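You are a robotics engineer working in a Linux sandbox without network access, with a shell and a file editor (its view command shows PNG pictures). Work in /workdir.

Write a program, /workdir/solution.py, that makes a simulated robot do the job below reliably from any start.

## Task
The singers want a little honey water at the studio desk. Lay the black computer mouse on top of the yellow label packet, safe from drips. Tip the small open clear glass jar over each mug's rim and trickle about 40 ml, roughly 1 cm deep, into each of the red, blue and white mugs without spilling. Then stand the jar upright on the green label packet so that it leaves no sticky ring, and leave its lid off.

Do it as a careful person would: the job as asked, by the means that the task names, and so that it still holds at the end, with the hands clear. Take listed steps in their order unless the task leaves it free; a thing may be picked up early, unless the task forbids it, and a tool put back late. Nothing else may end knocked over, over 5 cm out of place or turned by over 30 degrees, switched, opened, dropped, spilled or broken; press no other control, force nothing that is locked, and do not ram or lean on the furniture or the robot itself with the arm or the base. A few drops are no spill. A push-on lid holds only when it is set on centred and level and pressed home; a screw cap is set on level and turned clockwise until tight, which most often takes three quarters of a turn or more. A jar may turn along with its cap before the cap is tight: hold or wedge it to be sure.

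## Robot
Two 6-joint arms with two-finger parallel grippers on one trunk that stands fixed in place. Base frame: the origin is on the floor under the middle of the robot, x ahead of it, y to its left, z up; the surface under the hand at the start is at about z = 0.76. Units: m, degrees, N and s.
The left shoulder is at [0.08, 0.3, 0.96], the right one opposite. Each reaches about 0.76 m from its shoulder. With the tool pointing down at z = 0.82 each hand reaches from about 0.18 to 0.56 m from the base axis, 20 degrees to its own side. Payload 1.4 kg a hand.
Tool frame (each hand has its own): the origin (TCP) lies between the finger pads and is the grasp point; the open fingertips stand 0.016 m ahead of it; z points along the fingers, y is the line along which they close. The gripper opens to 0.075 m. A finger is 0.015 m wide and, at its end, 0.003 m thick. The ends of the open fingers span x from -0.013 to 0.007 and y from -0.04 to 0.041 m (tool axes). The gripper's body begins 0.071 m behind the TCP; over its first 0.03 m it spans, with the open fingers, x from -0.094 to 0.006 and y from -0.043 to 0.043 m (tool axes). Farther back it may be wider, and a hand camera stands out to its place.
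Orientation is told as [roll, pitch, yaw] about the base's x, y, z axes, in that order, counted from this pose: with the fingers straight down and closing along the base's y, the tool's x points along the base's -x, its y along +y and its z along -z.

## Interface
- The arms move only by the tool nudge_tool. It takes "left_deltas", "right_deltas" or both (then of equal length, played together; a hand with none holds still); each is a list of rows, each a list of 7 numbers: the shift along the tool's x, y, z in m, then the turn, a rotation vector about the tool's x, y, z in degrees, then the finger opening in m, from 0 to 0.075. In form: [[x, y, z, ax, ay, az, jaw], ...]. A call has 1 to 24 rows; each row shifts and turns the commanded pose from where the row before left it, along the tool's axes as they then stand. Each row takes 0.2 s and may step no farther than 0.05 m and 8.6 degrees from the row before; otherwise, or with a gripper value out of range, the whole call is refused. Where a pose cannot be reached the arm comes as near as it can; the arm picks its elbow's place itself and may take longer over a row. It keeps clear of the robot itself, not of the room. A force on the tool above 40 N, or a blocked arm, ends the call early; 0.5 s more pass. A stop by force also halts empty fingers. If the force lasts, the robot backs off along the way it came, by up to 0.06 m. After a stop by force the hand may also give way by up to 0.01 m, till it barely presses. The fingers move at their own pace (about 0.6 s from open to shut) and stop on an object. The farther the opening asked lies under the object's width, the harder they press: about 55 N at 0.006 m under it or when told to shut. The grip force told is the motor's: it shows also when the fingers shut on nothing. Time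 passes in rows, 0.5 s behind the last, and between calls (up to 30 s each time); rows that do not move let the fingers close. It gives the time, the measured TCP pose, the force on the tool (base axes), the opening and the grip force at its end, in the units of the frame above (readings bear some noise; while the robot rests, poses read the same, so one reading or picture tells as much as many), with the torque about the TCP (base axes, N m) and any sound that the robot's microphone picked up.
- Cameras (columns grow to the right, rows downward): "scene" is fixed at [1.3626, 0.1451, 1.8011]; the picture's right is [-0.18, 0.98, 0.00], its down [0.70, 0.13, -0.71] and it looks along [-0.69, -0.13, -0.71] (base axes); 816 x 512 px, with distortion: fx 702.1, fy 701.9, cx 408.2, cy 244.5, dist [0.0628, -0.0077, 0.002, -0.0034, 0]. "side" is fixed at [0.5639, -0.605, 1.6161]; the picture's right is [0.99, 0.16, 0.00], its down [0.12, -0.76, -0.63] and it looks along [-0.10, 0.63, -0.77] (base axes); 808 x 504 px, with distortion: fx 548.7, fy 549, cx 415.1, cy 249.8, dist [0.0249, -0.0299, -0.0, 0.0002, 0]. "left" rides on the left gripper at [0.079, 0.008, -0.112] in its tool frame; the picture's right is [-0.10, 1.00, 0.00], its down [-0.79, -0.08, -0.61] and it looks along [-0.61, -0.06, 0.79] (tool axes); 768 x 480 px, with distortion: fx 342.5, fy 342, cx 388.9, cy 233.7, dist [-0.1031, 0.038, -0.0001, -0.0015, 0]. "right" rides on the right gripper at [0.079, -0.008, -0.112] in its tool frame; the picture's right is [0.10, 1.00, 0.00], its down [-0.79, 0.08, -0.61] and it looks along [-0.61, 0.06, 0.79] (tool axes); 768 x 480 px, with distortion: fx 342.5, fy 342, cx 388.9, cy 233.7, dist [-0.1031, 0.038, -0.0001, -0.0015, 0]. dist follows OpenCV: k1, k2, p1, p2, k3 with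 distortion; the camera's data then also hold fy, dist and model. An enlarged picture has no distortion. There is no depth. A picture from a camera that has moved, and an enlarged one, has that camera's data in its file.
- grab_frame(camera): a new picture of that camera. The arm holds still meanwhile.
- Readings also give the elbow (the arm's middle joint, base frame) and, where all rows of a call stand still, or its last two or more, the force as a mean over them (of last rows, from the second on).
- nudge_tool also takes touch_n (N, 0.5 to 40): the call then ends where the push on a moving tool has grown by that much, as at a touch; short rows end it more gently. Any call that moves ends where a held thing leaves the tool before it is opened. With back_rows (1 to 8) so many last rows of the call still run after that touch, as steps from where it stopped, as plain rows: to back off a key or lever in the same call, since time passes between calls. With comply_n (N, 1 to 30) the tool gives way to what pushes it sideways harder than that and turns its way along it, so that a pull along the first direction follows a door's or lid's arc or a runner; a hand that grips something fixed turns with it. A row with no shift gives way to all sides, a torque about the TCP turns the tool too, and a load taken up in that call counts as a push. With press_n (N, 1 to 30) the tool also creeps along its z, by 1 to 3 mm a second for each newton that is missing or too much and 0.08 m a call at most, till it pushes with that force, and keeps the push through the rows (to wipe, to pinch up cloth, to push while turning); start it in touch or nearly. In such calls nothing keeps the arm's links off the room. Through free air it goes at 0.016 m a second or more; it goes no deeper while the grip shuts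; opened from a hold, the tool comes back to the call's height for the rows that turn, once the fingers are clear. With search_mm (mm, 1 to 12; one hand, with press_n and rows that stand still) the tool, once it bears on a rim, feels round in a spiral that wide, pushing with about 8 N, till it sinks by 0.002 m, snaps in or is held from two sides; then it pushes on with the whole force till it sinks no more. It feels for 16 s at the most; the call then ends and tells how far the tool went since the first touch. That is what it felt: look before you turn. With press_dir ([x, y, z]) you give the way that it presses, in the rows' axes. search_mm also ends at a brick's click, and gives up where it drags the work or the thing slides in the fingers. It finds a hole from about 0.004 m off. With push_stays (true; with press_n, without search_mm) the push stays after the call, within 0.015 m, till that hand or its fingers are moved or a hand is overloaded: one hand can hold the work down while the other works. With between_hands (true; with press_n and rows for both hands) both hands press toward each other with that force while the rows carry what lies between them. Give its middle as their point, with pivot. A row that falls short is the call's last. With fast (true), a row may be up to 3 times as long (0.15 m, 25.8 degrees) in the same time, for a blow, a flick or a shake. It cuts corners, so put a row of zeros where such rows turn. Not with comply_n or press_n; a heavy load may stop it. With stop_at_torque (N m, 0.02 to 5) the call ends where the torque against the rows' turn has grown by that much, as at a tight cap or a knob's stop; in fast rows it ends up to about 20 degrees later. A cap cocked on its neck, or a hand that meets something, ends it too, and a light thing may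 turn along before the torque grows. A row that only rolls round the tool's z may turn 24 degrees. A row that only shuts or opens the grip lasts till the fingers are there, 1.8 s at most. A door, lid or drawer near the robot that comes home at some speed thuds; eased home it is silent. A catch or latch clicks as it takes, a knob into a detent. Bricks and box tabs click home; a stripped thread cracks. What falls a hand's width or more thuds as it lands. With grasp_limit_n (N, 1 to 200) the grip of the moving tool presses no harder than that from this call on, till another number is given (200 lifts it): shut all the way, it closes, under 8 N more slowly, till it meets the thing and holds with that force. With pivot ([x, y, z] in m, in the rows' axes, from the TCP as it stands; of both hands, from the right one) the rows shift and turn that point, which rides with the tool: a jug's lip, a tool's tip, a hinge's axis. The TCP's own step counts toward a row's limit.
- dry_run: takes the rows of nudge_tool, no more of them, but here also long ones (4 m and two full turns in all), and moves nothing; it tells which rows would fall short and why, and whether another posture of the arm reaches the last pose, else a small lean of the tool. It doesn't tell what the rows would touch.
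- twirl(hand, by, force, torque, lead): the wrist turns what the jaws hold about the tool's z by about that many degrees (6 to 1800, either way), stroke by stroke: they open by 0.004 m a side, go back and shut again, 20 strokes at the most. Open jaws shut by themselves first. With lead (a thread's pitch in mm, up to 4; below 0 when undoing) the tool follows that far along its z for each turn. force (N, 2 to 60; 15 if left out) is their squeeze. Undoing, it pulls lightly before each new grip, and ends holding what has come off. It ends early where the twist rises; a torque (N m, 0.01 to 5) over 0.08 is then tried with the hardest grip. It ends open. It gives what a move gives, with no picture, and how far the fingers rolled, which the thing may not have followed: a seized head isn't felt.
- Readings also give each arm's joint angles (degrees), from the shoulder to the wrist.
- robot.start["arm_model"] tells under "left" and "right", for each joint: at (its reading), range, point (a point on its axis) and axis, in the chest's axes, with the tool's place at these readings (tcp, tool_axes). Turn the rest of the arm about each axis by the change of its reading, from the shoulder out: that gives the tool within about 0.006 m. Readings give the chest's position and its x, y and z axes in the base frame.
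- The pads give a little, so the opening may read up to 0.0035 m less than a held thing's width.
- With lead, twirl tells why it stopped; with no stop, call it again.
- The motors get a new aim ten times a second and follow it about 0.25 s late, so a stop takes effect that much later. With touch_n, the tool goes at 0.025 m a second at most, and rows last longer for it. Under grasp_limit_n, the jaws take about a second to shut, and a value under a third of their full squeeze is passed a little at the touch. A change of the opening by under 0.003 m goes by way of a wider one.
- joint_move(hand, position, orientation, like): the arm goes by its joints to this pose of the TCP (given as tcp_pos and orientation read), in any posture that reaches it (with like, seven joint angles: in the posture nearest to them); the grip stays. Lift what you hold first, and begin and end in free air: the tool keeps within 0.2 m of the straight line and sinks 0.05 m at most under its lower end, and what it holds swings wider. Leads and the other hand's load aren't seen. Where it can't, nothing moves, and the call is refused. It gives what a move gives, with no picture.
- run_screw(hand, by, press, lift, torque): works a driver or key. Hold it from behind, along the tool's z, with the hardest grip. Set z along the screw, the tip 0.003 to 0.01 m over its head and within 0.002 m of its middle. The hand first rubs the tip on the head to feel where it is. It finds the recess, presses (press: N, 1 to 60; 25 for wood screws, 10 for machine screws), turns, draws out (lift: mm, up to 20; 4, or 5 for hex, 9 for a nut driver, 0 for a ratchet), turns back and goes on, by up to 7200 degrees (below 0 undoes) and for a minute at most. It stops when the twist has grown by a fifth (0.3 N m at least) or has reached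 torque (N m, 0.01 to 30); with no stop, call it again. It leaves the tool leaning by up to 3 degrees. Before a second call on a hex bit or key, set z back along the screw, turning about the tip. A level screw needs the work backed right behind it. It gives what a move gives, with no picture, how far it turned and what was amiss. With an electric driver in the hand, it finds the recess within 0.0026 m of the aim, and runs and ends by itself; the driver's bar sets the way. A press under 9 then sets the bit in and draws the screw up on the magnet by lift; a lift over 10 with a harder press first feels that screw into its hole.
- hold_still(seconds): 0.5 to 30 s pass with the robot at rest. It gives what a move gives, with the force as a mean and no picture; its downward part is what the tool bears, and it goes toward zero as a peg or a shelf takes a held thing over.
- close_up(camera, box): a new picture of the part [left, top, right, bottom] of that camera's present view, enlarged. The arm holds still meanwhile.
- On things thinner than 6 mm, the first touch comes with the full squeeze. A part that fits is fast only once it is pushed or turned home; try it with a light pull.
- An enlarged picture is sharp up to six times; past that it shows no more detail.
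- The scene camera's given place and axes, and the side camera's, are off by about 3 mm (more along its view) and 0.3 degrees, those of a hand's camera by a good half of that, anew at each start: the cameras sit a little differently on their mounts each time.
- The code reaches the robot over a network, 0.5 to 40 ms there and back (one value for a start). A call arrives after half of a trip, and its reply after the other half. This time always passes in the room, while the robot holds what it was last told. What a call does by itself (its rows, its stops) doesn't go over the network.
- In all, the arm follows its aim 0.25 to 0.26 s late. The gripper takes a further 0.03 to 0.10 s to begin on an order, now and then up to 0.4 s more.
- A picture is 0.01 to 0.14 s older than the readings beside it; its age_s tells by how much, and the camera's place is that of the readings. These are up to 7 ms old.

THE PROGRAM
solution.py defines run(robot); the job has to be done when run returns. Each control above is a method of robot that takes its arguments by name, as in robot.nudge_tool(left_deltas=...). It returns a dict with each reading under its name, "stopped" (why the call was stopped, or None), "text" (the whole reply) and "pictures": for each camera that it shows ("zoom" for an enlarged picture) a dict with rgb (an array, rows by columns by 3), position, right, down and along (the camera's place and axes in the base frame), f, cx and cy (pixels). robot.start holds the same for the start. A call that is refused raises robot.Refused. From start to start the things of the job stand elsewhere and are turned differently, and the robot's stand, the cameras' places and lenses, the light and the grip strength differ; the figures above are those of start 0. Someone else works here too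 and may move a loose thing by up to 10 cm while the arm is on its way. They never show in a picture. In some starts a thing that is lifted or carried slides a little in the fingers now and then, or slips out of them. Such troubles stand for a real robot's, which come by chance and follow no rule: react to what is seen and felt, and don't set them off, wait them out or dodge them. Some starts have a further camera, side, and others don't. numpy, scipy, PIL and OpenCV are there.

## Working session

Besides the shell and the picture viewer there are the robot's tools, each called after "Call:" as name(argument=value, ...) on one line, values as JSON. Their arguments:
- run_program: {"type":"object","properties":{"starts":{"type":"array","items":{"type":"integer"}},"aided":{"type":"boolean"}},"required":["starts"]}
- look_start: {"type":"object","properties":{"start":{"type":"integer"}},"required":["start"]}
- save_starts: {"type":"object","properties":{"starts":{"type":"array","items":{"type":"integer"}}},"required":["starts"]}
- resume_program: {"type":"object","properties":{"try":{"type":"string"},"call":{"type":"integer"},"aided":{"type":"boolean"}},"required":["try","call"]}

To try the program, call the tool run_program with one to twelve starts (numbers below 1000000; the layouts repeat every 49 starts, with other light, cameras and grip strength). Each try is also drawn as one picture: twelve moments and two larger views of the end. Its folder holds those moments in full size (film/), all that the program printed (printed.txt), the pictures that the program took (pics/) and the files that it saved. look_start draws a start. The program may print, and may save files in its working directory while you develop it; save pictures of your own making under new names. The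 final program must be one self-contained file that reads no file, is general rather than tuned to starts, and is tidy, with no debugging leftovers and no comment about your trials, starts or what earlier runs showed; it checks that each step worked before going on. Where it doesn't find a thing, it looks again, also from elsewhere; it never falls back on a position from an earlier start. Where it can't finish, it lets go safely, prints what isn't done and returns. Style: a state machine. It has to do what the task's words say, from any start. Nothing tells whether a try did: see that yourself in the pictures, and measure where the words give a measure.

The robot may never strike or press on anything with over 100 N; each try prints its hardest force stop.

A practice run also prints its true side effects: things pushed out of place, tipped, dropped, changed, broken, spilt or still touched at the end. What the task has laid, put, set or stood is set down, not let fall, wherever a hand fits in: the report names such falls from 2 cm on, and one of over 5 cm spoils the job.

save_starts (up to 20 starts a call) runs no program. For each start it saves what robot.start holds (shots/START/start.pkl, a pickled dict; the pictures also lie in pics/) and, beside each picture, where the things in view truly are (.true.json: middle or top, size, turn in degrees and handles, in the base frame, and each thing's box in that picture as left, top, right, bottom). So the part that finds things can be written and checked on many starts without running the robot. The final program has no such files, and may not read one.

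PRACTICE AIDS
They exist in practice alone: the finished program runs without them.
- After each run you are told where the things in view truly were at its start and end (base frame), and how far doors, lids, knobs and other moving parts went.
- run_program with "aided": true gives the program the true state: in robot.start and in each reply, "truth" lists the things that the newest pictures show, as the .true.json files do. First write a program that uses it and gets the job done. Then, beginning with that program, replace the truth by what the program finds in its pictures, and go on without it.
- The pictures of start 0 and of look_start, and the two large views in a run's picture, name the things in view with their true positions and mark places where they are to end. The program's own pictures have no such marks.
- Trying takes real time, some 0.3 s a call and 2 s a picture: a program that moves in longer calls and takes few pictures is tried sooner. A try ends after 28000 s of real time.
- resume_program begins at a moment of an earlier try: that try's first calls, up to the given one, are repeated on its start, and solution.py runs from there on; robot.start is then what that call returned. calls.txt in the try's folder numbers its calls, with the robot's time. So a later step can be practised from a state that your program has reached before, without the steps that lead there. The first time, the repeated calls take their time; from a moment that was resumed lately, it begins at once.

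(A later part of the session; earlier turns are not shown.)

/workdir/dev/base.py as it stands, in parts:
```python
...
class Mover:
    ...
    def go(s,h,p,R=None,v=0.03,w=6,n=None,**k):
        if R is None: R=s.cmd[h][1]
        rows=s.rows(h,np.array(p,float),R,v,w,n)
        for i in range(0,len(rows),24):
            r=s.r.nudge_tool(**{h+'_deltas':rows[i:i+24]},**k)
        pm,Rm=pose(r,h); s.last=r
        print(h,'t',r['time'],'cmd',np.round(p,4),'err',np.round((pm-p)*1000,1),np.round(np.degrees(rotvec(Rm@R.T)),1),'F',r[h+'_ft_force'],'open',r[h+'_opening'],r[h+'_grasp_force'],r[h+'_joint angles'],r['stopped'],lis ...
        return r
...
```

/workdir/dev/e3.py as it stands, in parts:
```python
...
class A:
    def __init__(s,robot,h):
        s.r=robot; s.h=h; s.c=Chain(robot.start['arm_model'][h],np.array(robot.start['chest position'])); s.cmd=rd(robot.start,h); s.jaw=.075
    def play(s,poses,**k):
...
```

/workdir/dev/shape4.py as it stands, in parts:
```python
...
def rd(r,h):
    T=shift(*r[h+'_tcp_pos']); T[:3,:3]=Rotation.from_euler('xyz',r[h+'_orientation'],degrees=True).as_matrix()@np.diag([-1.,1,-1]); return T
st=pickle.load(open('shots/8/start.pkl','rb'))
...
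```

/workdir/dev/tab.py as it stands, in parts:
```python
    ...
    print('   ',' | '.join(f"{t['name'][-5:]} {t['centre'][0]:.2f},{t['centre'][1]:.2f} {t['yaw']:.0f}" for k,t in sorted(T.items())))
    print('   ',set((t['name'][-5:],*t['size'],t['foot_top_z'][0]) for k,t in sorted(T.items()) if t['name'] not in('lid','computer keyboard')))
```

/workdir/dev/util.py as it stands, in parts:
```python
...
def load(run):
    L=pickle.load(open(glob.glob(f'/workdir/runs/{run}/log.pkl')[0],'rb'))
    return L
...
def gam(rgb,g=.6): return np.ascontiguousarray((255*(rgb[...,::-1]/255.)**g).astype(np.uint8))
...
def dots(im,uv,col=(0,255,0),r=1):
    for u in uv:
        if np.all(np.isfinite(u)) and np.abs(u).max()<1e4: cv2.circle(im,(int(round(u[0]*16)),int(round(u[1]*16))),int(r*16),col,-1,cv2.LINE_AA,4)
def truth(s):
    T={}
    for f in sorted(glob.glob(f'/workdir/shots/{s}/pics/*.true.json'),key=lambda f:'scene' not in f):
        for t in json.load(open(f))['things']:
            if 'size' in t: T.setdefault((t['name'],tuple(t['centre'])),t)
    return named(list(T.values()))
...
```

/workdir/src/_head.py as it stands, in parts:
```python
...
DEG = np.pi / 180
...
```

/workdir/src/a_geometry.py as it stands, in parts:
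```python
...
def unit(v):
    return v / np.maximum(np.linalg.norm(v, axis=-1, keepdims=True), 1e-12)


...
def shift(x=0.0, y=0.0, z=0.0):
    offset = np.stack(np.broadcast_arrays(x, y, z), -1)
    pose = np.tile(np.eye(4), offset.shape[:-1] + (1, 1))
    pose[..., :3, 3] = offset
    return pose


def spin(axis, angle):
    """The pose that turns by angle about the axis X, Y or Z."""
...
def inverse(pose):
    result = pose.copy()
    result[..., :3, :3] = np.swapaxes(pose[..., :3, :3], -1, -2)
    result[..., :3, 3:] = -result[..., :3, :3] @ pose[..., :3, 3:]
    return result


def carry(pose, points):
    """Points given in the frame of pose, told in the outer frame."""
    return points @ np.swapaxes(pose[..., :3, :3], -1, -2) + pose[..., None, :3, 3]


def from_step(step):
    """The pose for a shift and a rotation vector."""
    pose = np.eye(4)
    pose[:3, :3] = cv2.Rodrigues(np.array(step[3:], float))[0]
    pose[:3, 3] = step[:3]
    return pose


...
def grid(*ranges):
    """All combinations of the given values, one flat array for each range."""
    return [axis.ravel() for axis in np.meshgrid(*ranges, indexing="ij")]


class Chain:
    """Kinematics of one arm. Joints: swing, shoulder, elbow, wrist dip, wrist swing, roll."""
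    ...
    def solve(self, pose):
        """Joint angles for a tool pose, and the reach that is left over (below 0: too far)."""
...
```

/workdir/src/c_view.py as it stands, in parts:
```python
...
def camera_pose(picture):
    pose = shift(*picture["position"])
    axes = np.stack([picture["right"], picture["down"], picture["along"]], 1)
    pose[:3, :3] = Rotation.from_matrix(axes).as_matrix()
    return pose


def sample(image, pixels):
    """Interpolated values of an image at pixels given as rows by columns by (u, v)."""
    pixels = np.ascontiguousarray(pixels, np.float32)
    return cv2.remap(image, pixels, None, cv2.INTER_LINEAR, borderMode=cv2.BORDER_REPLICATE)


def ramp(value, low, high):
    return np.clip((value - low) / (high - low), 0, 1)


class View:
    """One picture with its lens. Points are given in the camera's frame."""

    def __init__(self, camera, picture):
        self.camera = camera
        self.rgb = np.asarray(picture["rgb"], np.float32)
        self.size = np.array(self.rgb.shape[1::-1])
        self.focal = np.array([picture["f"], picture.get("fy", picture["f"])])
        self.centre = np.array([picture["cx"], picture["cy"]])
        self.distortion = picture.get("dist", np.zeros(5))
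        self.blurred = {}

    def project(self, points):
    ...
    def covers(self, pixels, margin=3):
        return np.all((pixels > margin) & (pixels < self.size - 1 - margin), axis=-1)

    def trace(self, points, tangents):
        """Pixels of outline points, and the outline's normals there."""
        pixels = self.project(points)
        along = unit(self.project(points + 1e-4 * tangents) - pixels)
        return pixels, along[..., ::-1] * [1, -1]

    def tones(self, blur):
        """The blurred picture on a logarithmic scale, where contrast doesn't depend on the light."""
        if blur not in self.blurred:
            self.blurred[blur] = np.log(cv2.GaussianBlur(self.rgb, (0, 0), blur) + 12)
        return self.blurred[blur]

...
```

```bash
cd /workdir; cat > src/b_shapes.py <<'E'
# ----------------------------------------------------------------------------------------------
# The things. Each has its origin in the middle of its underside. An outline is a pair of arrays:
# the points at which an eye sees edges, and the directions of those edges.
# ----------------------------------------------------------------------------------------------

def join(*outlines):
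    return tuple(np.vstack(part) for part in zip(*outlines))


def line(start, end, spacing=0.004):
    start, end = np.array(start, float), np.array(end, float)
    count = max(1, round(np.linalg.norm(end - start) / spacing))
    share = (np.arange(count)[:, None] + 0.5) / count
    return start + (end - start) * share, np.tile(unit(end - start), (count, 1))


def arc(radius, height, middle=0.0, half_angle=np.pi, spacing=0.004):
    count = max(2, round(2 * half_angle * radius / spacing))
    angle = middle + half_angle * ((2 * np.arange(count) + 1) / count - 1)
    cos, sin, zero = np.cos(angle), np.sin(angle), np.zeros(count)
    return np.stack([radius * cos, radius * sin, zero + height], 1), np.stack([-sin, cos, zero], 1)


def bearing(vector):
    return np.arctan2(vector[..., 1], vector[..., 0])


def flanks(eye, lower, upper):
    """Both side edges of a cone between two rings, each given as (radius, height)."""
    (r0, z0), (r1, z1) = lower, upper
    radius_at_eye = r0 + (r1 - r0) * (eye[2] - z0) / (z1 - z0)
    half_angle = np.arccos(np.clip(radius_at_eye / max(np.hypot(*eye[:2]), 1e-6), -1, 1))
    return join(*[line([r0 * np.cos(a), r0 * np.sin(a), z0], [r1 * np.cos(a), r1 * np.sin(a), z1])
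                  for a in (bearing(eye) - half_angle, bearing(eye) + half_angle)])


def tube_edge(eye, outline, radius):
    """One edge of a round tube that runs along an outline; the radius's sign picks the side."""
    points, tangents = outline
    return points + radius * unit(np.cross(tangents, eye - points)), tangents


def prism_distance(aside, height, bottom, top):
    """Distance from an upright prism, given the distance from its ground plan."""
    above = np.maximum(height - top, bottom - height)
    return np.hypot(np.maximum(aside, 0), np.maximum(above, 0)) + np.minimum(np.maximum(aside, above), 0)


def box_distance(points, low, high):
    outside = np.maximum(points - np.asarray(high), np.asarray(low) - points)
    return np.linalg.norm(np.maximum(outside, 0), axis=-1) + np.minimum(outside.max(axis=-1), 0)


class Mug:
    radius, height, extent = 0.039, 0.095, 0.08
    turns = [0.0]
    handle = [(0.046, 0, 0.0785), (0.053, 0, 0.0805), (0.061, 0, 0.077), (0.068, 0, 0.068), (0.0715, 0, 0.057),
              (0.071, 0, 0.046), (0.066, 0, 0.035), (0.059, 0, 0.025), (0.05, 0, 0.019), (0.044, 0, 0.017)]

    def outline(self, eye):
        near = bearing(eye)
        return join(flanks(eye, (self.radius, 0.008), (self.radius, 0.088)),
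                    arc(self.radius, 0.003, near, 1.3),
                    tube_edge(eye, arc(0.038, 0.0935, near + np.pi, 1.7), 0.0016),
                    tube_edge(eye, arc(0.038, 0.0935, near, 1.5), -0.0016))

    def handle_outline(self, eye):
        core = join(*[line(a, b) for a, b in zip(self.handle, self.handle[1:])])
        return join(tube_edge(eye, core, 0.0055), tube_edge(eye, core, -0.0055))

    def skin(self, eye):
        return np.vstack([arc(self.radius, z, bearing(eye), 1.1, 0.012)[0] for z in np.linspace(0.012, 0.088, 6)])

    def distance(self, points):
        body = prism_distance(np.hypot(points[..., 0], points[..., 1]) - 0.04, points[..., 2], 0, self.height)
        loop = np.hypot(points[..., 0] - 0.044, np.maximum(np.abs(points[..., 2] - 0.052) - 0.004, 0)) - 0.033
        return np.minimum(body, prism_distance(loop, points[..., 1], -0.007, 0.007))


class Packet:
    half, height, extent = np.array([0.055, 0.035]), 0.02, 0.066
    turns = np.arange(0, 360, 6) * DEG

    def outline(self, eye):
        corners = self.half * [(1, 1), (-1, 1), (-1, -1), (1, -1)]
        facing = [eye[0] > self.half[0], eye[1] > self.half[1], -eye[0] > self.half[0], -eye[1] > self.half[1]]
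        parts = [line([-0.052, y, self.height], [0.052, y, self.height]) for y in (-0.0203, 0.0067)]
        for k in range(4):
            parts.append(line([*corners[k - 1], self.height], [*corners[k], self.height], 0.008 if facing[k] else 0.004))
            if facing[k]:
                parts.append(line([*corners[k - 1], 0], [*corners[k], 0], 0.008))
            if facing[k] != facing[k - 3]:
                parts.append(line([*corners[k], 0], [*corners[k], self.height]))
        return join(*parts)

    def skin(self, eye):
        return np.vstack([line([-0.053, y, self.height], [0.053, y, self.height], 0.009)[0]
                          for y in (-0.031, -0.025, 0.031)])

    def distance(self, points):
        return box_distance(points, [*-self.half, 0], [*self.half, self.height])


class Mouse:
    width, height, extent = 0.065, 0.035, 0.05
    turns = np.arange(0, 180, 9) * DEG
    rings = [(0.0327, 0.0484, 0.001), (0.0314, 0.0469, 0.015), (0.0231, 0.0351, 0.027), (0.01, 0.0166, 0.033)]

    def __init__(self):
        circle = arc(1.0, 0, spacing=0.13)[0][:, :2]
        plan = np.sign(circle) * np.abs(circle) ** 0.85
        self.vertices = np.vstack([np.c_[plan * (a, b), np.full(len(plan), z)] for a, b, z in self.rings])
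        self.balls = np.c_[self.vertices[::3], np.zeros(len(self.vertices[::3]))]

    def outline(self, eye):
        across = unit(np.cross(eye, [0.1, 0.2, 1]))
        rays = self.vertices - eye
        flat = rays @ np.stack([across, np.cross(unit(eye), across)], 1) / (rays @ unit(eye))[:, None]
        hull = cv2.convexHull(np.float32(1000 * flat), returnPoints=False).ravel()
        loop = np.r_[hull, hull[0]]
        way = np.r_[0, np.cumsum(np.linalg.norm(np.diff(flat[loop], axis=0), axis=1))]
        marks = np.stack([np.interp(np.linspace(0, way[-1], 73), way, axis) for axis in self.vertices[loop].T], 1)
        return (marks[1:] + marks[:-1]) / 2, unit(np.diff(marks, axis=0))

    def skin(self, eye):
        rim = self.outline(eye)[0][::4]
        return np.vstack([rim.mean(0) + share * (rim - rim.mean(0)) for share in (0.55, 0.85)])

    def distance(self, points):
        aside = np.hypot(points[..., 0], np.maximum(np.abs(points[..., 1]) - 0.016, 0)) - 0.033
        slope = 0.75 * aside + 0.66 * (points[..., 2] - 0.018)
        return np.maximum(prism_distance(aside, points[..., 2], 0, self.height), slope)


class Jar:
    radius, height, extent = 0.035, 0.096, 0.036
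    width, lip_radius = 0.07, 0.026
    turns = [0.0]
    inside = [(0.0323, 0.005), (0.0323, 0.065), (0.0245, 0.08), (0.0245, 0.096)]
    full_level = 0.0545

    def __init__(self):
        rings = [(0.035, 0.002), (0.035, 0.024), (0.035, 0.046), (0.035, 0.066), (0.029, 0.082), (0.028, 0.095)]
        points = np.vstack([arc(radius, z, spacing=0.018)[0] for radius, z in rings])
        self.balls = np.c_[points, np.zeros(len(points))]

    def outline(self, eye):
        near = bearing(eye)
        return join(flanks(eye, (self.radius, 0.007), (self.radius, 0.063)),
                    flanks(eye, (0.0342, 0.067), (0.028, 0.079)),
                    flanks(eye, (0.027, 0.083), (0.0272, 0.095)),
                    arc(0.034, 0.0035, near, 1.3),
                    tube_edge(eye, arc(0.0255, 0.0945, near + np.pi, 1.6), 0.0013),
                    arc(0.0255, 0.0955, near, 1.3),
                    arc(0.0283, 0.0812, near, 1.5))

    def skin(self, eye):
        return np.vstack([arc(self.radius, z, bearing(eye), 1.1, 0.015)[0] for z in (0.015, 0.03, 0.045, 0.06)])

    def distance(self, points):
        radius = np.hypot(points[..., 0], points[..., 1])
        return np.minimum(prism_distance(radius - self.radius, points[..., 2], 0, 0.072),
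                          prism_distance(radius - 0.029, points[..., 2], 0, self.height))


class Gripper:
    """The hand in the tool frame. A finger's y is counted outward from its pad."""
    pad_edge = np.array([(0.0052, 0, 0.0144), (-0.0038, 0, 0.0145), (-0.0192, 0, -0.0027), (-0.0342, 0, -0.0272)])
    back_edge = np.array([(0.0043, 0.0038, 0.0177), (0.0043, 0.0081, -0.007), (0.0043, 0.0111, -0.0152),
                          (0.0043, 0.0252, -0.0481)])
    ribs = [[(0.006, 0.002, 0.016), (0.006, 0.008, -0.009), (0.006, 0.026, -0.05), (0.006, 0.026, -0.072)],
            [(-0.005, 0.002, 0.016), (-0.02, 0.003, -0.003), (-0.05, 0.013, -0.045), (-0.09, 0.026, -0.06)],
            [(0.006, 0, 0.004), (0.006, 0, -0.06)], [(-0.02, 0.026, -0.064), (-0.09, 0.026, -0.072)]]
    body = [*[(x, y, -0.075, 0.014) for x in (-0.082, -0.056, -0.03, -0.006) for y in (-0.034, -0.011, 0.011, 0.034)],
            (-0.044, 0, -0.105, 0.034), (-0.044, 0, -0.135, 0.034), (-0.044, 0, -0.166, 0.036),
            (-0.1, 0, -0.166, 0.042), (0.0, 0, -0.128, 0.012), (0.022, 0, -0.128, 0.012), (0.044, 0, -0.128, 0.012),
            (0.064, 0, -0.126, 0.014), (0.086, -0.008, -0.121, 0.021), (0.086, 0.008, -0.121, 0.021)]

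    @staticmethod
    def both_sides(points, opening):
        return [(np.asarray(points) + [0, opening / 2, 0]) * [1, side, 1] for side in (-1, 1)]

    def outline(self, opening):
        edges = self.both_sides(self.pad_edge, opening) + self.both_sides(self.back_edge, opening)
        return join(*[line(a, b, 0.003) for edge in edges for a, b in zip(edge, edge[1:])])

    def pieces(self, opening):
        """Convex pieces that together block the hand camera's view."""
        root = [(-0.07, 0, -0.07), (0.006, 0, -0.07), (0.006, 0.028, -0.068), (-0.09, 0.028, -0.08)]
        plate = np.stack(grid([-0.09, 0.006], [-0.05, 0.05], [-0.12, -0.062]), 1)
        return [*self.both_sides([*self.pad_edge[:3], *self.back_edge[:2]], opening),
                *self.both_sides([*self.pad_edge[2:], *self.back_edge[1:], *root], opening), plate]

    def balls(self, opening):
        """Balls (x, y, z, radius) that stand for the hand when clearances are worked out."""
        finger = [np.linspace(a, b, 1 + int(np.linalg.norm(np.subtract(a, b)) / 0.02), endpoint=False)
                  for rib in self.ribs for a, b in zip(rib, rib[1:] + rib[-1:])]
        points = np.vstack(self.both_sides(np.vstack(finger), opening))
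        return np.vstack([np.c_[points, np.zeros(len(points))], self.body])


MUG, PACKET, MOUSE, JAR, GRIPPER = Mug(), Packet(), Mouse(), Jar(), Gripper()
MUGS = ["red mug", "blue mug", "white mug"]
SHAPES = {"red mug": MUG, "blue mug": MUG, "green packet": PACKET, "yellow packet": PACKET,
          "white mug": MUG, "mouse": MOUSE, "jar": JAR}


E
sed -i 's/self.centre = np.array(\[picture\["cx"\], picture\["cy"\]\])/self.centre = np.array([picture["cx"], picture["cy"]]) - 0.5/' src/c_view.py
cat > dev/col.py <<'E'
import sys,os; sys.path.insert(0,'dev')
from util import *
exec(''.join(open(f'src/{n}.py').read() for n in('_head','a_geometry','b_shapes','c_view')))
np.set_printoptions(precision=2,suppress=True,linewidth=170)
S={}
for s in os.listdir('shots'):
    st=pickle.load(open(f'shots/{s}/start.pkl','rb')); tr=truth(s)
    for cam in('scene','side'):
        p=st['pictures'][cam]; v=View(cam,p); C=camera_pose(p)
        for n,sh in SHAPES.items():
            t=tr[n.split()[0]]; M=inverse(C)@shift(*t['xy'],.76)@spin(Z,t['yaw']*DEG)
            o=[]
            for P in(sh.skin(inverse(M)[:3,3]),arc(.09,0,spacing=.02)[0]):
                uv=v.project(carry(M,P)); uv=uv[v.covers(uv)]
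                if len(uv)>10: c=sample(v.tones(.7),uv[None])[0]; o.append(np.median(np.c_[c[:,0]-c[:,1],c[:,1]-c[:,2],c.mean(1)],0))
            if len(o)==2: S.setdefault(n,[]).append(np.r_[o[0],o[0][2]-o[1][2]]); S.setdefault('wood',[]).append(np.r_[o[1],0])
for n,a in S.items(): print(n,*np.percentile(a,[0,5,50,95,100],axis=0).T)
E
python3 dev/col.py
```

```text
red mug [0.   0.39 0.77 1.03 1.15] [-0.02  0.16  0.34  0.42  0.44] [3.07 3.45 3.93 4.28 4.43] [-1.71 -1.47 -1.07 -0.63 -0.16]
wood [-0.    0.11  0.17  0.23  0.3 ] [-0.03  0.15  0.27  0.35  0.42] [3.23 4.27 4.91 5.21 5.4 ] [0. 0. 0. 0. 0.]
blue mug [-0.41 -0.31  0.02  0.2   0.32] [-0.55 -0.5  -0.18  0.12  0.68] [3.19 3.35 4.12 4.43 4.56] [-1.6  -1.43 -0.71 -0.38  0.34]
green packet [-0.67 -0.6  -0.44 -0.05  0.12] [-0.07  0.23  0.39  0.5   0.51] [3.82 4.39 4.57 5.01 5.28] [-0.63 -0.46 -0.38 -0.07  1.55]
yellow packet [0.01 0.04 0.14 0.21 0.21] [-0.03  0.42  0.94  1.19  1.36] [4.07 4.7  4.98 5.26 5.46] [-0.68 -0.1   0.02  0.75  1.49]
white mug [-0.    0.01  0.11  0.2   0.22] [-0.05 -0.01  0.07  0.23  0.26] [3.4  3.7  4.55 5.04 5.28] [-1.16 -0.77  0.02  0.37  0.59]
mouse [-0.05 -0.04  0.02  0.1   0.22] [-0.12 -0.09 -0.02  0.04  0.07] [3.08 3.36 3.91 4.2  5.08] [-1.64 -1.56 -1.1  -0.41 -0.26]
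jar [0.03 0.07 0.17 0.24 0.31] [-0.07  0.1   0.25  0.45  0.48] [3.27 4.25 4.51 5.02 5.17] [-1.76 -0.69 -0.38  0.05  0.13]
```

```bash
cd /workdir; python3 - <<'E'
s=open('src/c_view.py').read().rstrip('\n')+'\n'
s=s.replace("        self.blurred = {}\n","        self.blurred, self.grains, self.tints = {}, {}, {}\n")
s+='''
    def grain(self, blur):
        """How clearly edges run at each pixel, as a vector at twice the angle of their normal."""
        if blur not in self.grains:
            tones = self.tones(0.7 if blur < 3 else 1.4)
            du, dv = (cv2.Scharr(tones, cv2.CV_32F, *order) / 16 for order in ((1, 0), (0, 1)))
            uu, vv, uv = (du * du).sum(2), (dv * dv).sum(2), (du * dv).sum(2)
            grain = np.dstack([uu - vv, 2 * uv]) / (uu + vv + 0.15 ** 2)[..., None]
            self.grains[blur] = cv2.GaussianBlur(grain, (0, 0), blur / 2)
        return self.grains[blur]

    def tint(self, colour):
        """How well each pixel has the named colour, from 0 to 1."""
        if colour not in self.tints:
            red, green, blue = cv2.split(self.tones(0.7))
            self.tints[colour] = np.float32(TINTS[colour](red - green, green - blue, green))
        return self.tints[colour]

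    def match_outline(self, pixels, normals, blur):
        """For each row of pixels, how well the picture's edges follow it, from -1 to 1."""
        doubled = np.stack([normals[:, 0] ** 2 - normals[:, 1] ** 2, 2 * normals[:, 0] * normals[:, 1]], 1)
        return (np.einsum("hpc,pc->hp", sample(self.grain(blur), pixels), doubled) * self.covers(pixels)).mean(1)

    def match_colour(self, pixels, colour):
        return (sample(self.tint(colour), pixels) * self.covers(pixels)).mean(1)


'''
s=s.replace('''class View:''','''# Colours by log(red / green), log(green / blue) and log(green).
TINTS = {
    "red": lambda a, b, light: ramp(a, 0.35, 0.6),
    "blue": lambda a, b, light: ramp(-b, 0.12, 0.3),
    "green": lambda a, b, light: ramp(-a, 0.12, 0.3) * ramp(b, 0.1, 0.22),
    "yellow": lambda a, b, light: ramp(b, 0.45, 0.7) * ramp(-a, -0.45, -0.3),
    "white": lambda a, b, light: ramp(-abs(b), -0.22, -0.1) * ramp(-abs(a), -0.35, -0.2) * ramp(light, 3.2, 3.6),
    "black": lambda a, b, light: ramp(-abs(b), -0.22, -0.1) * ramp(-abs(a), -0.25, -0.12) * ramp(-light, -4.8, -4.4),
    "wood": lambda a, b, light: ramp(b, 0.1, 0.2) * ramp(a, 0.03, 0.09) * ramp(-a, -0.5, -0.35),
}


class View:''')
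open('src/c_view.py','w').write(s)
s=open('src/b_shapes.py').read()
s=s.replace('''    def skin(self, eye):
        return np.vstack([arc(self.radius, z, bearing(eye), 1.1, 0.012)[0] for z in np.linspace(0.012, 0.088, 6)])
''','''    def skin(self, eye):
        """Points of the mouth, through which every mug shows its white inside."""
        return np.vstack([arc(radius, self.height, spacing=0.012)[0] for radius in (0.014, 0.03)])

    def glaze(self, eye):
        """Points of the outside: the rim's bead, and the wall."""
        wall = [arc(self.radius, z, bearing(eye), 1.1, 0.012)[0] for z in np.linspace(0.012, 0.088, 6)]
        return np.vstack([arc(0.0396, 0.0935, bearing(eye), 1.4, 0.003)[0], *wall])
''')
s=s.rstrip('\n')+'''
SKINS = {**dict.fromkeys(MUGS, "white"), "green packet": "green", "yellow packet": "yellow",
         "mouse": "black", "jar": "wood"}


'''
open('src/b_shapes.py','w').write(s)
E
cat > src/d_world.py <<'E'
# ----------------------------------------------------------------------------------------------
# The estimate: one Kalman filter holds the things' places and the errors of cameras and arms.
# ----------------------------------------------------------------------------------------------

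def read_pose(reply, hand):
    pose = shift(*reply[hand + "_tcp_pos"])
    pose[:3, :3] = Rotation.from_euler("xyz", reply[hand + "_orientation"], degrees=True).as_matrix()
    return pose @ spin(Y, np.pi)


class Belief:
    """A normal distribution over named groups of six numbers."""

    def __init__(self, keys):
        self.slots = {key: slice(6 * k, 6 * k + 6) for k, key in enumerate(keys)}
        self.mean = np.zeros(6 * len(keys))
        self.cov = np.zeros((len(self.mean),) * 2)

    def __getitem__(self, key):
        return self.mean[self.slots[key]]

    def loosen(self, key, spread, keep=1.0):
        """Keep a share of what is known of a group, and add new doubt."""
        slot = self.slots[key]
        share = np.ones(len(self.mean))
        share[slot] = keep
        self.mean = self.mean * share
        self.cov = self.cov * np.outer(share, share)
        self.cov[slot, slot] += np.diag(np.square(spread))

    def slopes(self, pose_of, keys):
        """How a pose shifts and turns, about the base's origin, with each of the numbers."""
        undo, slopes = inverse(pose_of()), np.zeros((6, len(self.mean)))
        for index in np.r_[tuple(self.slots[key] for key in keys)]:
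            self.mean[index] += 1e-6
            change = pose_of() @ undo
            self.mean[index] -= 1e-6
            slopes[:, index] = change[[0, 1, 2, 2, 0, 1], [3, 3, 3, 1, 2, 0]] / 1e-6
        return slopes


# An outline as it should show in a view. slopes: the thing's move against the camera for each
# number of the belief; flow: the pixels' move for each part of that; noise: the model's own error.
Sighting = namedtuple("Sighting", "name pixels normals skin flow slopes noise scale share")


class World:
    def __init__(self, start):
        self.cameras = list(start["pictures"])
        self.fixed = [camera for camera in self.cameras if camera not in HANDS]
        self.lenses = {camera: View(camera, picture) for camera, picture in start["pictures"].items()}
        self.chains = {hand: Chain(start["arm_model"][hand], np.array(start["chest position"])) for hand in HANDS}
        self.belief = Belief([*SHAPES, *[("mount", camera) for camera in self.cameras],
                              *[(error, hand) for hand in HANDS for error in ARM_ERRORS]])
        self.mounts, self.joints, self.openings = {}, {}, {}
        self.anchors, self.holders = {}, {}
        for camera, picture in start["pictures"].items():
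            self.mounts[camera] = camera_pose(picture)
            if camera in HANDS:
                self.mounts[camera] = inverse(read_pose(start, camera)) @ self.mounts[camera]
            self.belief.loosen(("mount", camera), HAND_MOUNT_ERROR if camera in HANDS else FIXED_MOUNT_ERROR)
        for hand in HANDS:
            for error, spread in ARM_ERRORS.items():
                self.belief.loosen((error, hand), spread)
        self.take_readings(start)

    def take_readings(self, reply):
        for hand in HANDS:
            joints = self.chains[hand].solve(read_pose(reply, hand))[0]
            keep = np.exp(-np.linalg.norm(joints - self.joints.get(hand, joints)) / PLAY_TRAVEL)
            self.belief.loosen(("play", hand), ARM_ERRORS["play"] * np.sqrt(1 - keep ** 2), keep)
            self.joints[hand], self.openings[hand] = joints, reply[hand + "_opening"]

    # Where everything is believed to be.

    def joint_errors(self, hand, joints):
        return self.belief["offset", hand] + self.belief["play", hand]

    def tool(self, hand):
        return self.chains[hand].tool(self.joints[hand] + self.joint_errors(hand, self.joints[hand]))

    def eye(self, camera):
        mount = self.mounts[camera] @ from_step(self.belief["mount", camera])
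        return self.tool(camera) @ mount if camera in HANDS else mount

    def pose(self, name):
        if name in HANDS:
            return self.tool(name)
        pose = self.anchors[name] @ from_step(self.belief[name])
        return self.tool(self.holders[name]) @ pose if self.holders[name] else pose

    def put(self, name, pose, spread, holder=None):
        """Start afresh with a thing's pose; with a holder, it rides in that hand from now on."""
        self.anchors[name] = inverse(self.tool(holder)) @ pose if holder else pose
        self.holders[name] = holder
        self.belief.loosen(name, spread, keep=0)

    def forget(self, name):
        self.anchors.pop(name, None)

    # What a camera should see.

    def hidden(self, view, points, own=None):
        """Which points (base frame) the view misses: out of the picture, or behind a thing or an arm."""
        eye = self.eye(view.camera)
        local = carry(inverse(eye), points)
        pixels = view.project(local)
        hidden = ~view.covers(pixels) | (local[:, 2] < 0.03)
        if own in HANDS:
            return hidden
        lengths = np.linalg.norm(local, axis=1)[:, None]
        rays = unit(eye[:3, 3] - points)
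        probes = points[:, None] + rays[:, None] * np.minimum(np.arange(0.002, 0.3, 0.008), lengths)[..., None]
        for name in self.anchors:
            if name != own:
                hidden |= SHAPES[name].distance(carry(inverse(self.pose(name)), probes)).min(1) < 0.002
        for hand in HANDS:
            if hand == view.camera:
                mask = np.zeros(view.rgb.shape[:2], np.uint8)
                for piece in GRIPPER.pieces(self.openings[hand]):
                    hull = cv2.convexHull(np.int32(view.project(carry(inverse(eye) @ self.tool(hand), piece))))
                    cv2.fillConvexPoly(mask, hull, 1)
                    cv2.polylines(mask, [hull], True, 1, round(view.focal[0] / 35))
                hidden |= sample(mask, pixels[None])[0] > 0
            else:
                centres, radii = self.arm_balls(hand, self.tool(hand), self.openings[hand])
                offsets = centres - points[:, None]
                along = np.clip(np.einsum("pbc,pc->pb", offsets, rays), 0, lengths)
                hidden |= (np.linalg.norm(offsets - along[..., None] * rays[:, None], axis=2) < radii + 0.01).any(1)
        return hidden

    def arm_balls(self, hand, tools, opening):
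        """Centres and radii of balls that fill the hand and the arm's links at these tool poses."""
        chain, balls = self.chains[hand], GRIPPER.balls(opening)
        frames = chain.frames(chain.solve(tools)[0])
        centres = [carry(tools, balls[:, :3])] + [carry(f, link[:, :3]) for f, link in zip(frames, LINK_BALLS)]
        return np.concatenate(centres, axis=-2), np.vstack([balls, *LINK_BALLS])[:, 3]

    def sightings(self, view, names):
        def arm_keys(hand):
            return [(error, hand) for error in ARM_ERRORS if hand in HANDS]

        camera, found = view.camera, []
        eye = self.eye(camera)
        undo = inverse(eye)
        eye_slopes = self.belief.slopes(lambda: self.eye(camera), [("mount", camera), *arm_keys(camera)])
        for name in names:
            pose = self.pose(name)
            seen_from = (inverse(pose) @ eye)[:3, 3]
            if name in HANDS:
                (points, tangents), keys, exactness = GRIPPER.outline(self.openings[name]), arm_keys(name), 0.5
                skin = points
            else:
                (points, tangents), skin = SHAPES[name].outline(seen_from), SHAPES[name].skin(seen_from)
                keys, exactness = [name, *arm_keys(self.holders[name])], 2.0 if name == "mouse" else 1.0
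            shown = ~self.hidden(view, carry(pose, points), name)
            if shown.sum() < 16 or shown.mean() < 0.2:
                continue
            points, tangents = carry(pose, points[shown]), tangents[shown] @ (undo @ pose)[:3, :3].T
            pixels, normals = view.trace(carry(undo, points), tangents)
            middle = points.mean(0)
            moves = [*np.eye(3), *[np.cross(axis, points - middle) for axis in np.eye(3)]]
            flow = np.stack([view.project(carry(undo, points + 1e-5 * m)) - pixels for m in moves], -1) / 1e-5
            slopes = self.belief.slopes(lambda: self.pose(name), keys) - eye_slopes
            slopes[:3] += np.cross(slopes[3:].T, middle).T
            ray = middle - eye[:3, 3]
            scale = view.focal[0] / np.linalg.norm(ray)
            noise = np.diag([0.0003 ** 2 + (0.3 / scale) ** 2] * 3 + [(0.5 * DEG) ** 2] * 3)
            noise[:3, :3] += np.outer(ray, ray) * (0.008 + 0.3 / (0.08 * scale)) ** 2
            found.append(Sighting(name, pixels, normals, view.project(carry(undo @ pose, skin)), flow, slopes,
                                  noise * exactness ** 2, scale, shown.mean()))
        return found

    def doubt(self, sighting):
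        """How the middle of a sighting moves with the belief, and its covariance in pixels."""
        slopes = sighting.flow.mean(0) @ sighting.slopes
        return slopes, slopes @ self.belief.cov @ slopes.T + np.eye(2) * max(1.0, 0.001 * sighting.scale) ** 2

    # Fitting the belief to a picture.

    def snap(self, view, name):
        """Pull the belief to the best match of one outline within its range of doubt."""
        for sighting in self.sightings(view, [name]):
            slopes, doubt = self.doubt(sighting)
            blur = int(np.clip(round(0.002 * sighting.scale), 1, 6))
            shifts = np.stack(grid(*[np.arange(-r, r, max(0.7 * blur, r / 35))
                                     for r in 3.5 * np.sqrt(np.diag(doubt))]), 1)
            oddness = np.einsum("hi,ij,hj->h", shifts, np.linalg.inv(doubt), shifts)
            score = (view.match_outline(sighting.pixels + shifts[:, None], sighting.normals, blur)
                     + 0.15 * view.match_colour(sighting.skin + shifts[:, None], SKINS[name]) - 0.004 * oddness)
            gain = self.belief.cov @ slopes.T @ np.linalg.inv(doubt)
            if score.max() > 0.25:
                self.belief.mean = self.belief.mean + gain @ shifts[np.argmax(score)]
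                self.belief.cov = self.belief.cov - gain @ doubt @ gain.T

    def refine(self, view, names, mean, cov, reaches=(0.006, 0.003, 0.0015)):
        """Update the prior (mean, cov) by the edges near the outlines; gives each outline's share of hits."""
        belief, support = self.belief, {}
        belief.cov = cov
        for reach in reaches:
            seen = self.sightings(view, names)
            if not seen:
                belief.mean, belief.cov = mean, cov
                return {}
            slopes = np.vstack([s.slopes for s in seen])
            doubt = slopes @ cov @ slopes.T + block_diag(*[s.noise for s in seen])
            firmness, expected = np.linalg.inv(doubt), slopes @ (mean - belief.mean)
            edges = [view.edges(s.pixels, s.normals, max(4.0, 1.5 * reach * s.scale)) for s in seen]
            flows = [np.einsum("pc,pcm->pm", s.normals, s.flow) for s in seen]
            moves = np.zeros(len(slopes))
            for width in np.geomspace(0.6 * reach, 0.3 * reach, 6):
                weights, pulls = [], []
                for s, (offsets, strengths), flow, move in zip(seen, edges, flows, moves.reshape(-1, 6)):
                    sigma = max(0.8, width * s.scale)
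                    chances = strengths * np.exp(-0.5 * ((offsets - (flow @ move)[:, None]) / sigma) ** 2)
                    total = chances.sum(1)
                    weight = 1 / ((total + 0.2) * (2 * max(0.8, 0.0005 * s.scale)) ** 2)
                    weights.append(flow.T @ (flow * (weight * total)[:, None]))
                    pulls.append(flow.T @ (weight * (chances * offsets).sum(1)))
                    support[s.name] = float(np.mean(total > 0.04))
                information = block_diag(*weights)
                moves = np.linalg.solve(firmness + information, firmness @ expected + np.concatenate(pulls))
            belief.mean = mean + cov @ slopes.T @ firmness @ (moves - expected)
        learnt = cov @ slopes.T @ np.linalg.solve(np.eye(len(doubt)) + information @ doubt, information) @ slopes @ cov
        belief.cov = cov - (learnt + learnt.T) / 2
        self.surprise = float((moves - expected) @ firmness @ (moves - expected))
        return {s.name: support[s.name] for s in seen}

    def observe(self, view, names=None):
        """Learn from a picture. Tells for each thing that should show in it how well it does (0 to 1)."""
        belief = self.belief
        seen = sorted(self.sightings(view, names or list(self.anchors)),
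                      key=lambda s: (s.name in ("jar", "mouse")) * 0.4 - s.share)
        names = [s.name for s in seen]
        vague = any(np.sqrt(np.trace(self.doubt(s)[1])) > 0.009 * s.scale for s in seen)
        mean, cov, trials = belief.mean.copy(), belief.cov.copy(), []
        for first in range(min(len(names), 4 if vague else 1)):
            belief.mean, belief.cov = mean.copy(), cov
            for name in names[first:] + names[:first]:
                self.snap(view, name)
            support = self.refine(view, names, mean, cov)
            trials.append((sum(support.values()), support, belief.mean))
            if min(support.values(), default=0) > SEEN:
                break
        if not trials:
            return {}
        _, support, belief.mean = max(trials, key=lambda trial: trial[0])
        support.update(self.refine(view, [name for name in support if support[name] > SEEN], mean, cov, (0.003, 0.0015)))
        return support

    # Searching the desk.

    def search(self, view, shape, colour, level=DESK_Z, count=4):
        """The best places for a shape on the desk, as (score, pose), wherever the view shows it."""
        undo = inverse(self.eye(view.camera))

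        def pixels_at(spots, points):
            return view.project(np.float32(carry(undo, spots))[:, None] + np.float32(points @ undo[:3, :3].T))

        spots = np.stack(grid(np.arange(0.05, 0.92, 0.004), np.arange(-0.68, 0.72, 0.004), [level]), 1)
        spots = spots[(np.hypot(spots[:, 0], spots[:, 1]) > 0.22) & (np.hypot(spots[:, 0], spots[:, 1]) < 0.94)]
        spots = spots[view.covers(pixels_at(spots, np.array([[0, 0, shape.height / 2]]))[:, 0])]
        tiles = np.floor(spots[:, :2] / 0.06) @ [1000, 1]
        found = []
        for tile in np.unique(tiles):
            here = spots[tiles == tile]
            tinted = view.match_colour(pixels_at(here, arc(0.025, 0.9 * shape.height, spacing=0.012)[0]), colour)
            on_desk = view.match_colour(pixels_at(here, arc(0.085, 0, spacing=0.035)[0]), "wood")
            here = here[(on_desk > 0.15) & (tinted >= shape.least_tint)]
            if len(here) == 0:
                continue
            middle = shift(*here.mean(0))
            blur = int(np.clip(round(0.003 * view.focal[0] / (undo @ middle)[2, 3]), 2, 6))
            for turn in spin(Z, shape.turns):
                local = undo @ middle @ turn
                eye = inverse(local)[:3, 3]
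                points, tangents = shape.outline(eye)
                normals = view.trace(carry(local, points), tangents @ local[:3, :3].T)[1]
                score = (view.match_outline(pixels_at(here, carry(turn, points)), normals, blur)
                         + shape.tint_weight * view.match_colour(pixels_at(here, carry(turn, shape.skin(eye))), colour))
                found.append((score.max() / (1 + shape.tint_weight), shift(*here[np.argmax(score)]) @ turn))
        best = []
        for score, pose in sorted(found, key=lambda hit: -hit[0]):
            if len(best) < count and all(np.linalg.norm((pose - other)[:3, 3]) > 0.04 for _, other in best):
                best.append((score, pose))
        return best


E
cat > src/_head.py <<'E'
from collections import namedtuple

import cv2
import numpy as np
from scipy.linalg import block_diag
from scipy.spatial.transform import Rotation

X, Y, Z = 0, 1, 2
DEG = np.pi / 180
HANDS = ("left", "right")
DESK_Z = 0.76

# Standard deviations of what the readings and the cameras' data get wrong.
FIXED_MOUNT_ERROR = np.array([0.003, 0.003, 0.006, 0.3 * DEG, 0.3 * DEG, 0.3 * DEG])
HAND_MOUNT_ERROR = np.array([0.0015, 0.0015, 0.002, 0.17 * DEG, 0.17 * DEG, 0.17 * DEG])
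ARM_ERRORS = {"offset": np.full(6, 2.0 * DEG), "play": np.full(6, 0.7 * DEG)}
PLAY_TRAVEL = 30 * DEG  # the joints' play is new after so much travel
SEEN = 0.55  # share of an outline that must lie on edges

LINK_BALLS = [np.array([(x, 0, 0, 0.05) for x in (0.07, 0.135, 0.2, 0.264)]),
              np.array([(0.06, 0, 0.045, 0.045), (0.11, 0, 0.035, 0.04), (0.16, 0, 0.022, 0.04),
                        (0.21, 0, 0.01, 0.04), (0.252, 0, 0, 0.048)]),
              np.array([(0.035, 0, 0.05, 0.04), (0.074, 0, 0.06, 0.044)])]


E
python3 - <<'E'
s=open('/workdir/src/b_shapes.py').read()
s=s.replace("    turns = [0.0]\n    handle","    turns, least_tint, tint_weight = [0.0], 0.3, 0.3\n    handle")
s=s.replace("turns = np.arange(0, 360, 6) * DEG","turns, least_tint, tint_weight = np.arange(0, 360, 6) * DEG, 0.15, 0.5")
s=s.replace("turns = np.arange(0, 180, 9) * DEG","turns, least_tint, tint_weight = np.arange(0, 180, 12) * DEG, 0.6, 0.3")
s=s.replace("    turns = [0.0]\n    inside","    turns, least_tint, tint_weight = [0.0], 0.0, 0.1\n    inside")
s=s.replace("            (-0.1, 0, -0.166, 0.042), (0.0, 0,","            (0.0, 0,")
open('/workdir/src/b_shapes.py','w').write(s)
E
cat > dev/lib.py <<'E'
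import sys,os,time
os.environ['OPENBLAS_NUM_THREADS']='1'
sys.path.insert(0,'/workdir/dev')
from util import *; from montage import montage
for _f in sorted(glob.glob('/workdir/src/*.py')): exec(compile(open(_f).read(),_f,'exec'))
np.set_printoptions(precision=2,suppress=True,linewidth=190)
def tpose(tr,n):
    t=tr[n.split()[0]]; return shift(*t['xy'],t['foot_top_z'][0])@spin(Z,t['yaw']*DEG)
def overlay(w,v,sup=None):
    im=gam(v.rgb)
    for s in w.sightings(v,list(w.anchors)+[h for h in HANDS if h==v.camera]):
        dots(im,s.pixels,(0,255,0) if not sup or sup.get(s.name,1)>SEEN else (0,0,255),1.2)
        if sup and s.name in sup: cv2.putText(im,'%.2f'%sup[s.name],tuple(int(x) for x in s.pixels.mean(0)),0,.6,(255,0,255),2)
    return im
E
cat > dev/t2.py <<'E'
from lib import *
bad=[]; R={}
for s in sorted(map(int,os.listdir('shots')))[int(sys.argv[1])::2]:
    st=pickle.load(open(f'shots/{s}/start.pkl','rb')); tr=truth(s); w=World(st)
    for n in SHAPES: w.put(n,tpose(tr,n),[1e-3]*6)
    for cam in('scene','side'):
        v=w.lenses[cam]; sh={x.name:x.share for x in w.sightings(v,list(SHAPES))}
        for names in (MUGS,['green packet'],['yellow packet'],['mouse'],['jar']):
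            t=time.time(); c=w.search(v,SHAPES[names[0]],SKINS[names[0]],count=8); t=time.time()-t
            for n in names:
                d=[np.linalg.norm((p-w.pose(n))[:2,3]) for _,p in c]; k=int(np.argmin(d)) if d else 0
                ok=d and d[k]<.035
                R.setdefault(n,[]).append((t,c[k][0] if ok else 0,c[len(names)][0] if len(c)>len(names) else 0,d[k]*1000 if ok else 0))
                if not ok or k>=len(names): print(s,cam,n,'share %.2f'%sh.get(n,0),'rank',k if ok else None,'px/mm %.2f'%(v.focal[0]/np.linalg.norm((w.eye(cam)-w.pose(n))[:3,3])/1000),np.array([x[0] for x in c[:5]]))
for n,a in R.items(): print(n,*np.percentile(a,[10,50,90],axis=0).T)
E
python3 dev/t2.py 0 > out/a.txt & python3 dev/t2.py 1 > out/b.txt; wait; cat out/a.txt out/b.txt
```

```text
0 side white mug share 0.25 rank None px/mm 0.60 [0.68 0.59 0.45 0.39 0.38]
0 side jar share 0.39 rank None px/mm 0.55 [0.39 0.39 0.37 0.35 0.33]
2 scene jar share 1.00 rank 1 px/mm 0.60 [0.42 0.41 0.4  0.34 0.32]
2 side jar share 1.00 rank 2 px/mm 0.50 [0.45 0.4  0.4  0.34 0.33]
4 side jar share 1.00 rank 3 px/mm 0.46 [0.41 0.39 0.38 0.38 0.37]
6 scene jar share 1.00 rank 1 px/mm 0.57 [0.43 0.43 0.37 0.36 0.36]
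8 side mouse share 0.36 rank None px/mm 0.48 [0.53 0.5  0.48 0.45 0.45]
8 side jar share 0.00 rank None px/mm 0.54 [0.43 0.38 0.36 0.34 0.32]
10 side jar share 1.00 rank 1 px/mm 0.39 [0.44 0.38 0.37 0.37 0.35]
12 scene jar share 1.00 rank 1 px/mm 0.46 [0.41 0.39 0.32 0.31 0.29]
18 side mouse share 0.82 rank 1 px/mm 0.47 [0.63 0.62 0.54 0.47 0.45]
18 side jar share 0.77 rank 2 px/mm 0.56 [0.41 0.36 0.35 0.35 0.32]
20 scene jar share 1.00 rank 1 px/mm 0.59 [0.42 0.4  0.38 0.33 0.28]
20 side jar share 1.00 rank 2 px/mm 0.56 [0.41 0.41 0.4  0.32 0.31]
22 scene mouse share 0.76 rank 1 px/mm 0.62 [0.62 0.62 0.49 0.48 0.44]
24 side red mug share 0.00 rank None px/mm 0.49 [0.72 0.66 0.38 0.35 0.35]
24 side mouse share 0.25 rank 1 px/mm 0.47 [0.57 0.54 0.54 0.45 0.42]
24 side jar share 0.00 rank None px/mm 0.56 [0.42 0.39 0.38 0.35 0.33]
26 side jar share 1.00 rank 3 px/mm 0.51 [0.36 0.35 0.34 0.34 0.3 ]
30 scene jar share 1.00 rank 1 px/mm 0.57 [0.39 0.34 0.31 0.31 0.28]
30 side yellow packet share 0.00 rank None px/mm 0.53 [0.43 0.41 0.39 0.38 0.36]
30 side jar share 0.82 rank 3 px/mm 0.47 [0.42 0.36 0.35 0.34 0.33]
32 scene white mug share 0.74 rank 3 px/mm 0.53 [0.71 0.68 0.52 0.52 0.51]
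32 side yellow packet share 0.47 rank 1 px/mm 0.68 [0.31 0.28 0.27 0.2  0.2 ]
32 side mouse share 1.00 rank None px/mm 0.57 [0.38 0.37 0.36 0.29 0.27]
49 scene white mug share 0.74 rank 6 px/mm 0.63 [0.72 0.67 0.43 0.42 0.42]
49 side blue mug share 0.00 rank 3 px/mm 0.49 [0.66 0.43 0.42 0.4  0.38]
49 side white mug share 0.22 rank None px/mm 0.52 [0.66 0.43 0.42 0.4  0.38]
49 side jar share 0.29 rank 7 px/mm 0.50 [0.45 0.42 0.39 0.37 0.34]
61 scene jar share 1.00 rank 2 px/mm 0.39 [0.4  0.4  0.36 0.31 0.3 ]
red mug [0.42 0.59 0.75] [0.58 0.68 0.74] [0.4  0.42 0.49] [1.24 3.3  6.89]
blue mug [0.42 0.59 0.75] [0.65 0.72 0.8 ] [0.4  0.42 0.49] [2.18 4.61 8.78]
white mug [0.42 0.59 0.75] [0.51 0.68 0.76] [0.4  0.42 0.49] [1.83 4.67 7.46]
green packet [1.15 1.53 1.83] [0.61 0.77 0.83] [0.32 0.37 0.42] [1.94 4.47 8.56]
yellow packet [2.7  4.47 5.83] [0.56 0.78 0.82] [0.35 0.44 0.5 ] [1.41 4.18 8.64]
mouse [1.38 2.01 2.59] [0.61 0.76 0.84] [0.5  0.56 0.63] [1.37 4.47 7.83]
jar [0.69 0.88 1.21] [0.33 0.43 0.5 ] [0.35 0.4  0.41] [1.37 5.   7.35]
1 scene jar share 1.00 rank 1 px/mm 0.62 [0.39 0.32 0.31 0.31 0.3 ]
1 side jar share 0.83 rank 1 px/mm 0.52 [0.49 0.42 0.41 0.39 0.38]
7 side red mug share 0.58 rank None px/mm 0.41 [0.64 0.56 0.4  0.39 0.38]
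7 side green packet share 0.00 rank None px/mm 0.39 [0.23 0.21 0.08]
7 side mouse share 1.00 rank None px/mm 0.47 [0.46 0.41 0.4  0.4  0.38]
9 scene mouse share 0.75 rank 2 px/mm 0.37 [0.47 0.45 0.45 0.41 0.4 ]
9 scene jar share 1.00 rank 2 px/mm 0.41 [0.48 0.45 0.43 0.39 0.31]
9 side white mug share 0.28 rank None px/mm 0.40 [0.63 0.54 0.45 0.43 0.41]
9 side green packet share 0.40 rank 4 px/mm 0.39 [0.35 0.33 0.28 0.28 0.26]
9 side mouse share 1.00 rank 3 px/mm 0.47 [0.53 0.5  0.48 0.47 0.45]
11 side red mug share 0.00 rank 5 px/mm 0.31 [0.71 0.58 0.48 0.46 0.45]
11 side mouse share 0.49 rank 3 px/mm 0.33 [0.58 0.53 0.49 0.49 0.47]
11 side jar share 0.35 rank None px/mm 0.30 [0.43 0.41 0.35 0.35 0.33]
13 scene jar share 1.00 rank 1 px/mm 0.57 [0.43 0.36 0.33 0.33 0.31]
13 side jar share 1.00 rank 1 px/mm 0.54 [0.42 0.4  0.39 0.39 0.35]
17 scene jar share 0.79 rank 1 px/mm 0.51 [0.49 0.48 0.37 0.36 0.36]
17 side yellow packet share 0.00 rank 3 px/mm 0.52 [0.43 0.41 0.4  0.36 0.35]
17 side mouse share 0.00 rank None px/mm 0.54 [0.7  0.49 0.48 0.45 0.45]
17 side jar share 1.00 rank 3 px/mm 0.51 [0.44 0.42 0.42 0.41 0.35]
21 scene jar share 1.00 rank 1 px/mm 0.53 [0.43 0.41 0.39 0.36 0.36]
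21 side white mug share 0.00 rank None px/mm 0.78 [0.6  0.46 0.44 0.42 0.39]
21 side jar share 0.49 rank 4 px/mm 0.67 [0.36 0.36 0.32 0.31 0.3 ]
23 side white mug share 0.72 rank 7 px/mm 0.58 [0.67 0.62 0.48 0.48 0.42]
27 side jar share 1.00 rank 4 px/mm 0.53 [0.34 0.33 0.32 0.29 0.29]
29 side jar share 1.00 rank 1 px/mm 0.53 [0.42 0.38 0.36 0.34 0.33]
31 side jar share 0.91 rank 7 px/mm 0.38 [0.44 0.43 0.39 0.36 0.31]
35 side white mug share 0.00 rank None px/mm 0.74 [0.78 0.62 0.44 0.39 0.39]
50 scene mouse share 0.68 rank 4 px/mm 0.72 [0.53 0.49 0.49 0.48 0.47]
red mug [0.42 0.56 0.78] [0.56 0.69 0.77] [0.39 0.44 0.5 ] [2.1  4.69 8.34]
blue mug [0.42 0.56 0.78] [0.61 0.7  0.76] [0.39 0.44 0.5 ] [1.89 4.88 9.78]
white mug [0.42 0.56 0.78] [0.45 0.68 0.78] [0.39 0.44 0.5 ] [0.41 4.87 8.64]
green packet [1.1  1.45 1.87] [0.47 0.77 0.8 ] [0.27 0.35 0.41] [2.   4.47 9.91]
yellow packet [2.36 4.1  6.27] [0.59 0.79 0.82] [0.37 0.45 0.49] [ 2.77  5.19 10.3 ]
mouse [1.1  1.99 2.66] [0.47 0.77 0.83] [0.47 0.58 0.65] [ 1.37  4.12 15.1 ]
jar [0.68 0.84 1.15] [0.32 0.43 0.5 ] [0.36 0.39 0.43] [ 1.    4.47 11.06]
```

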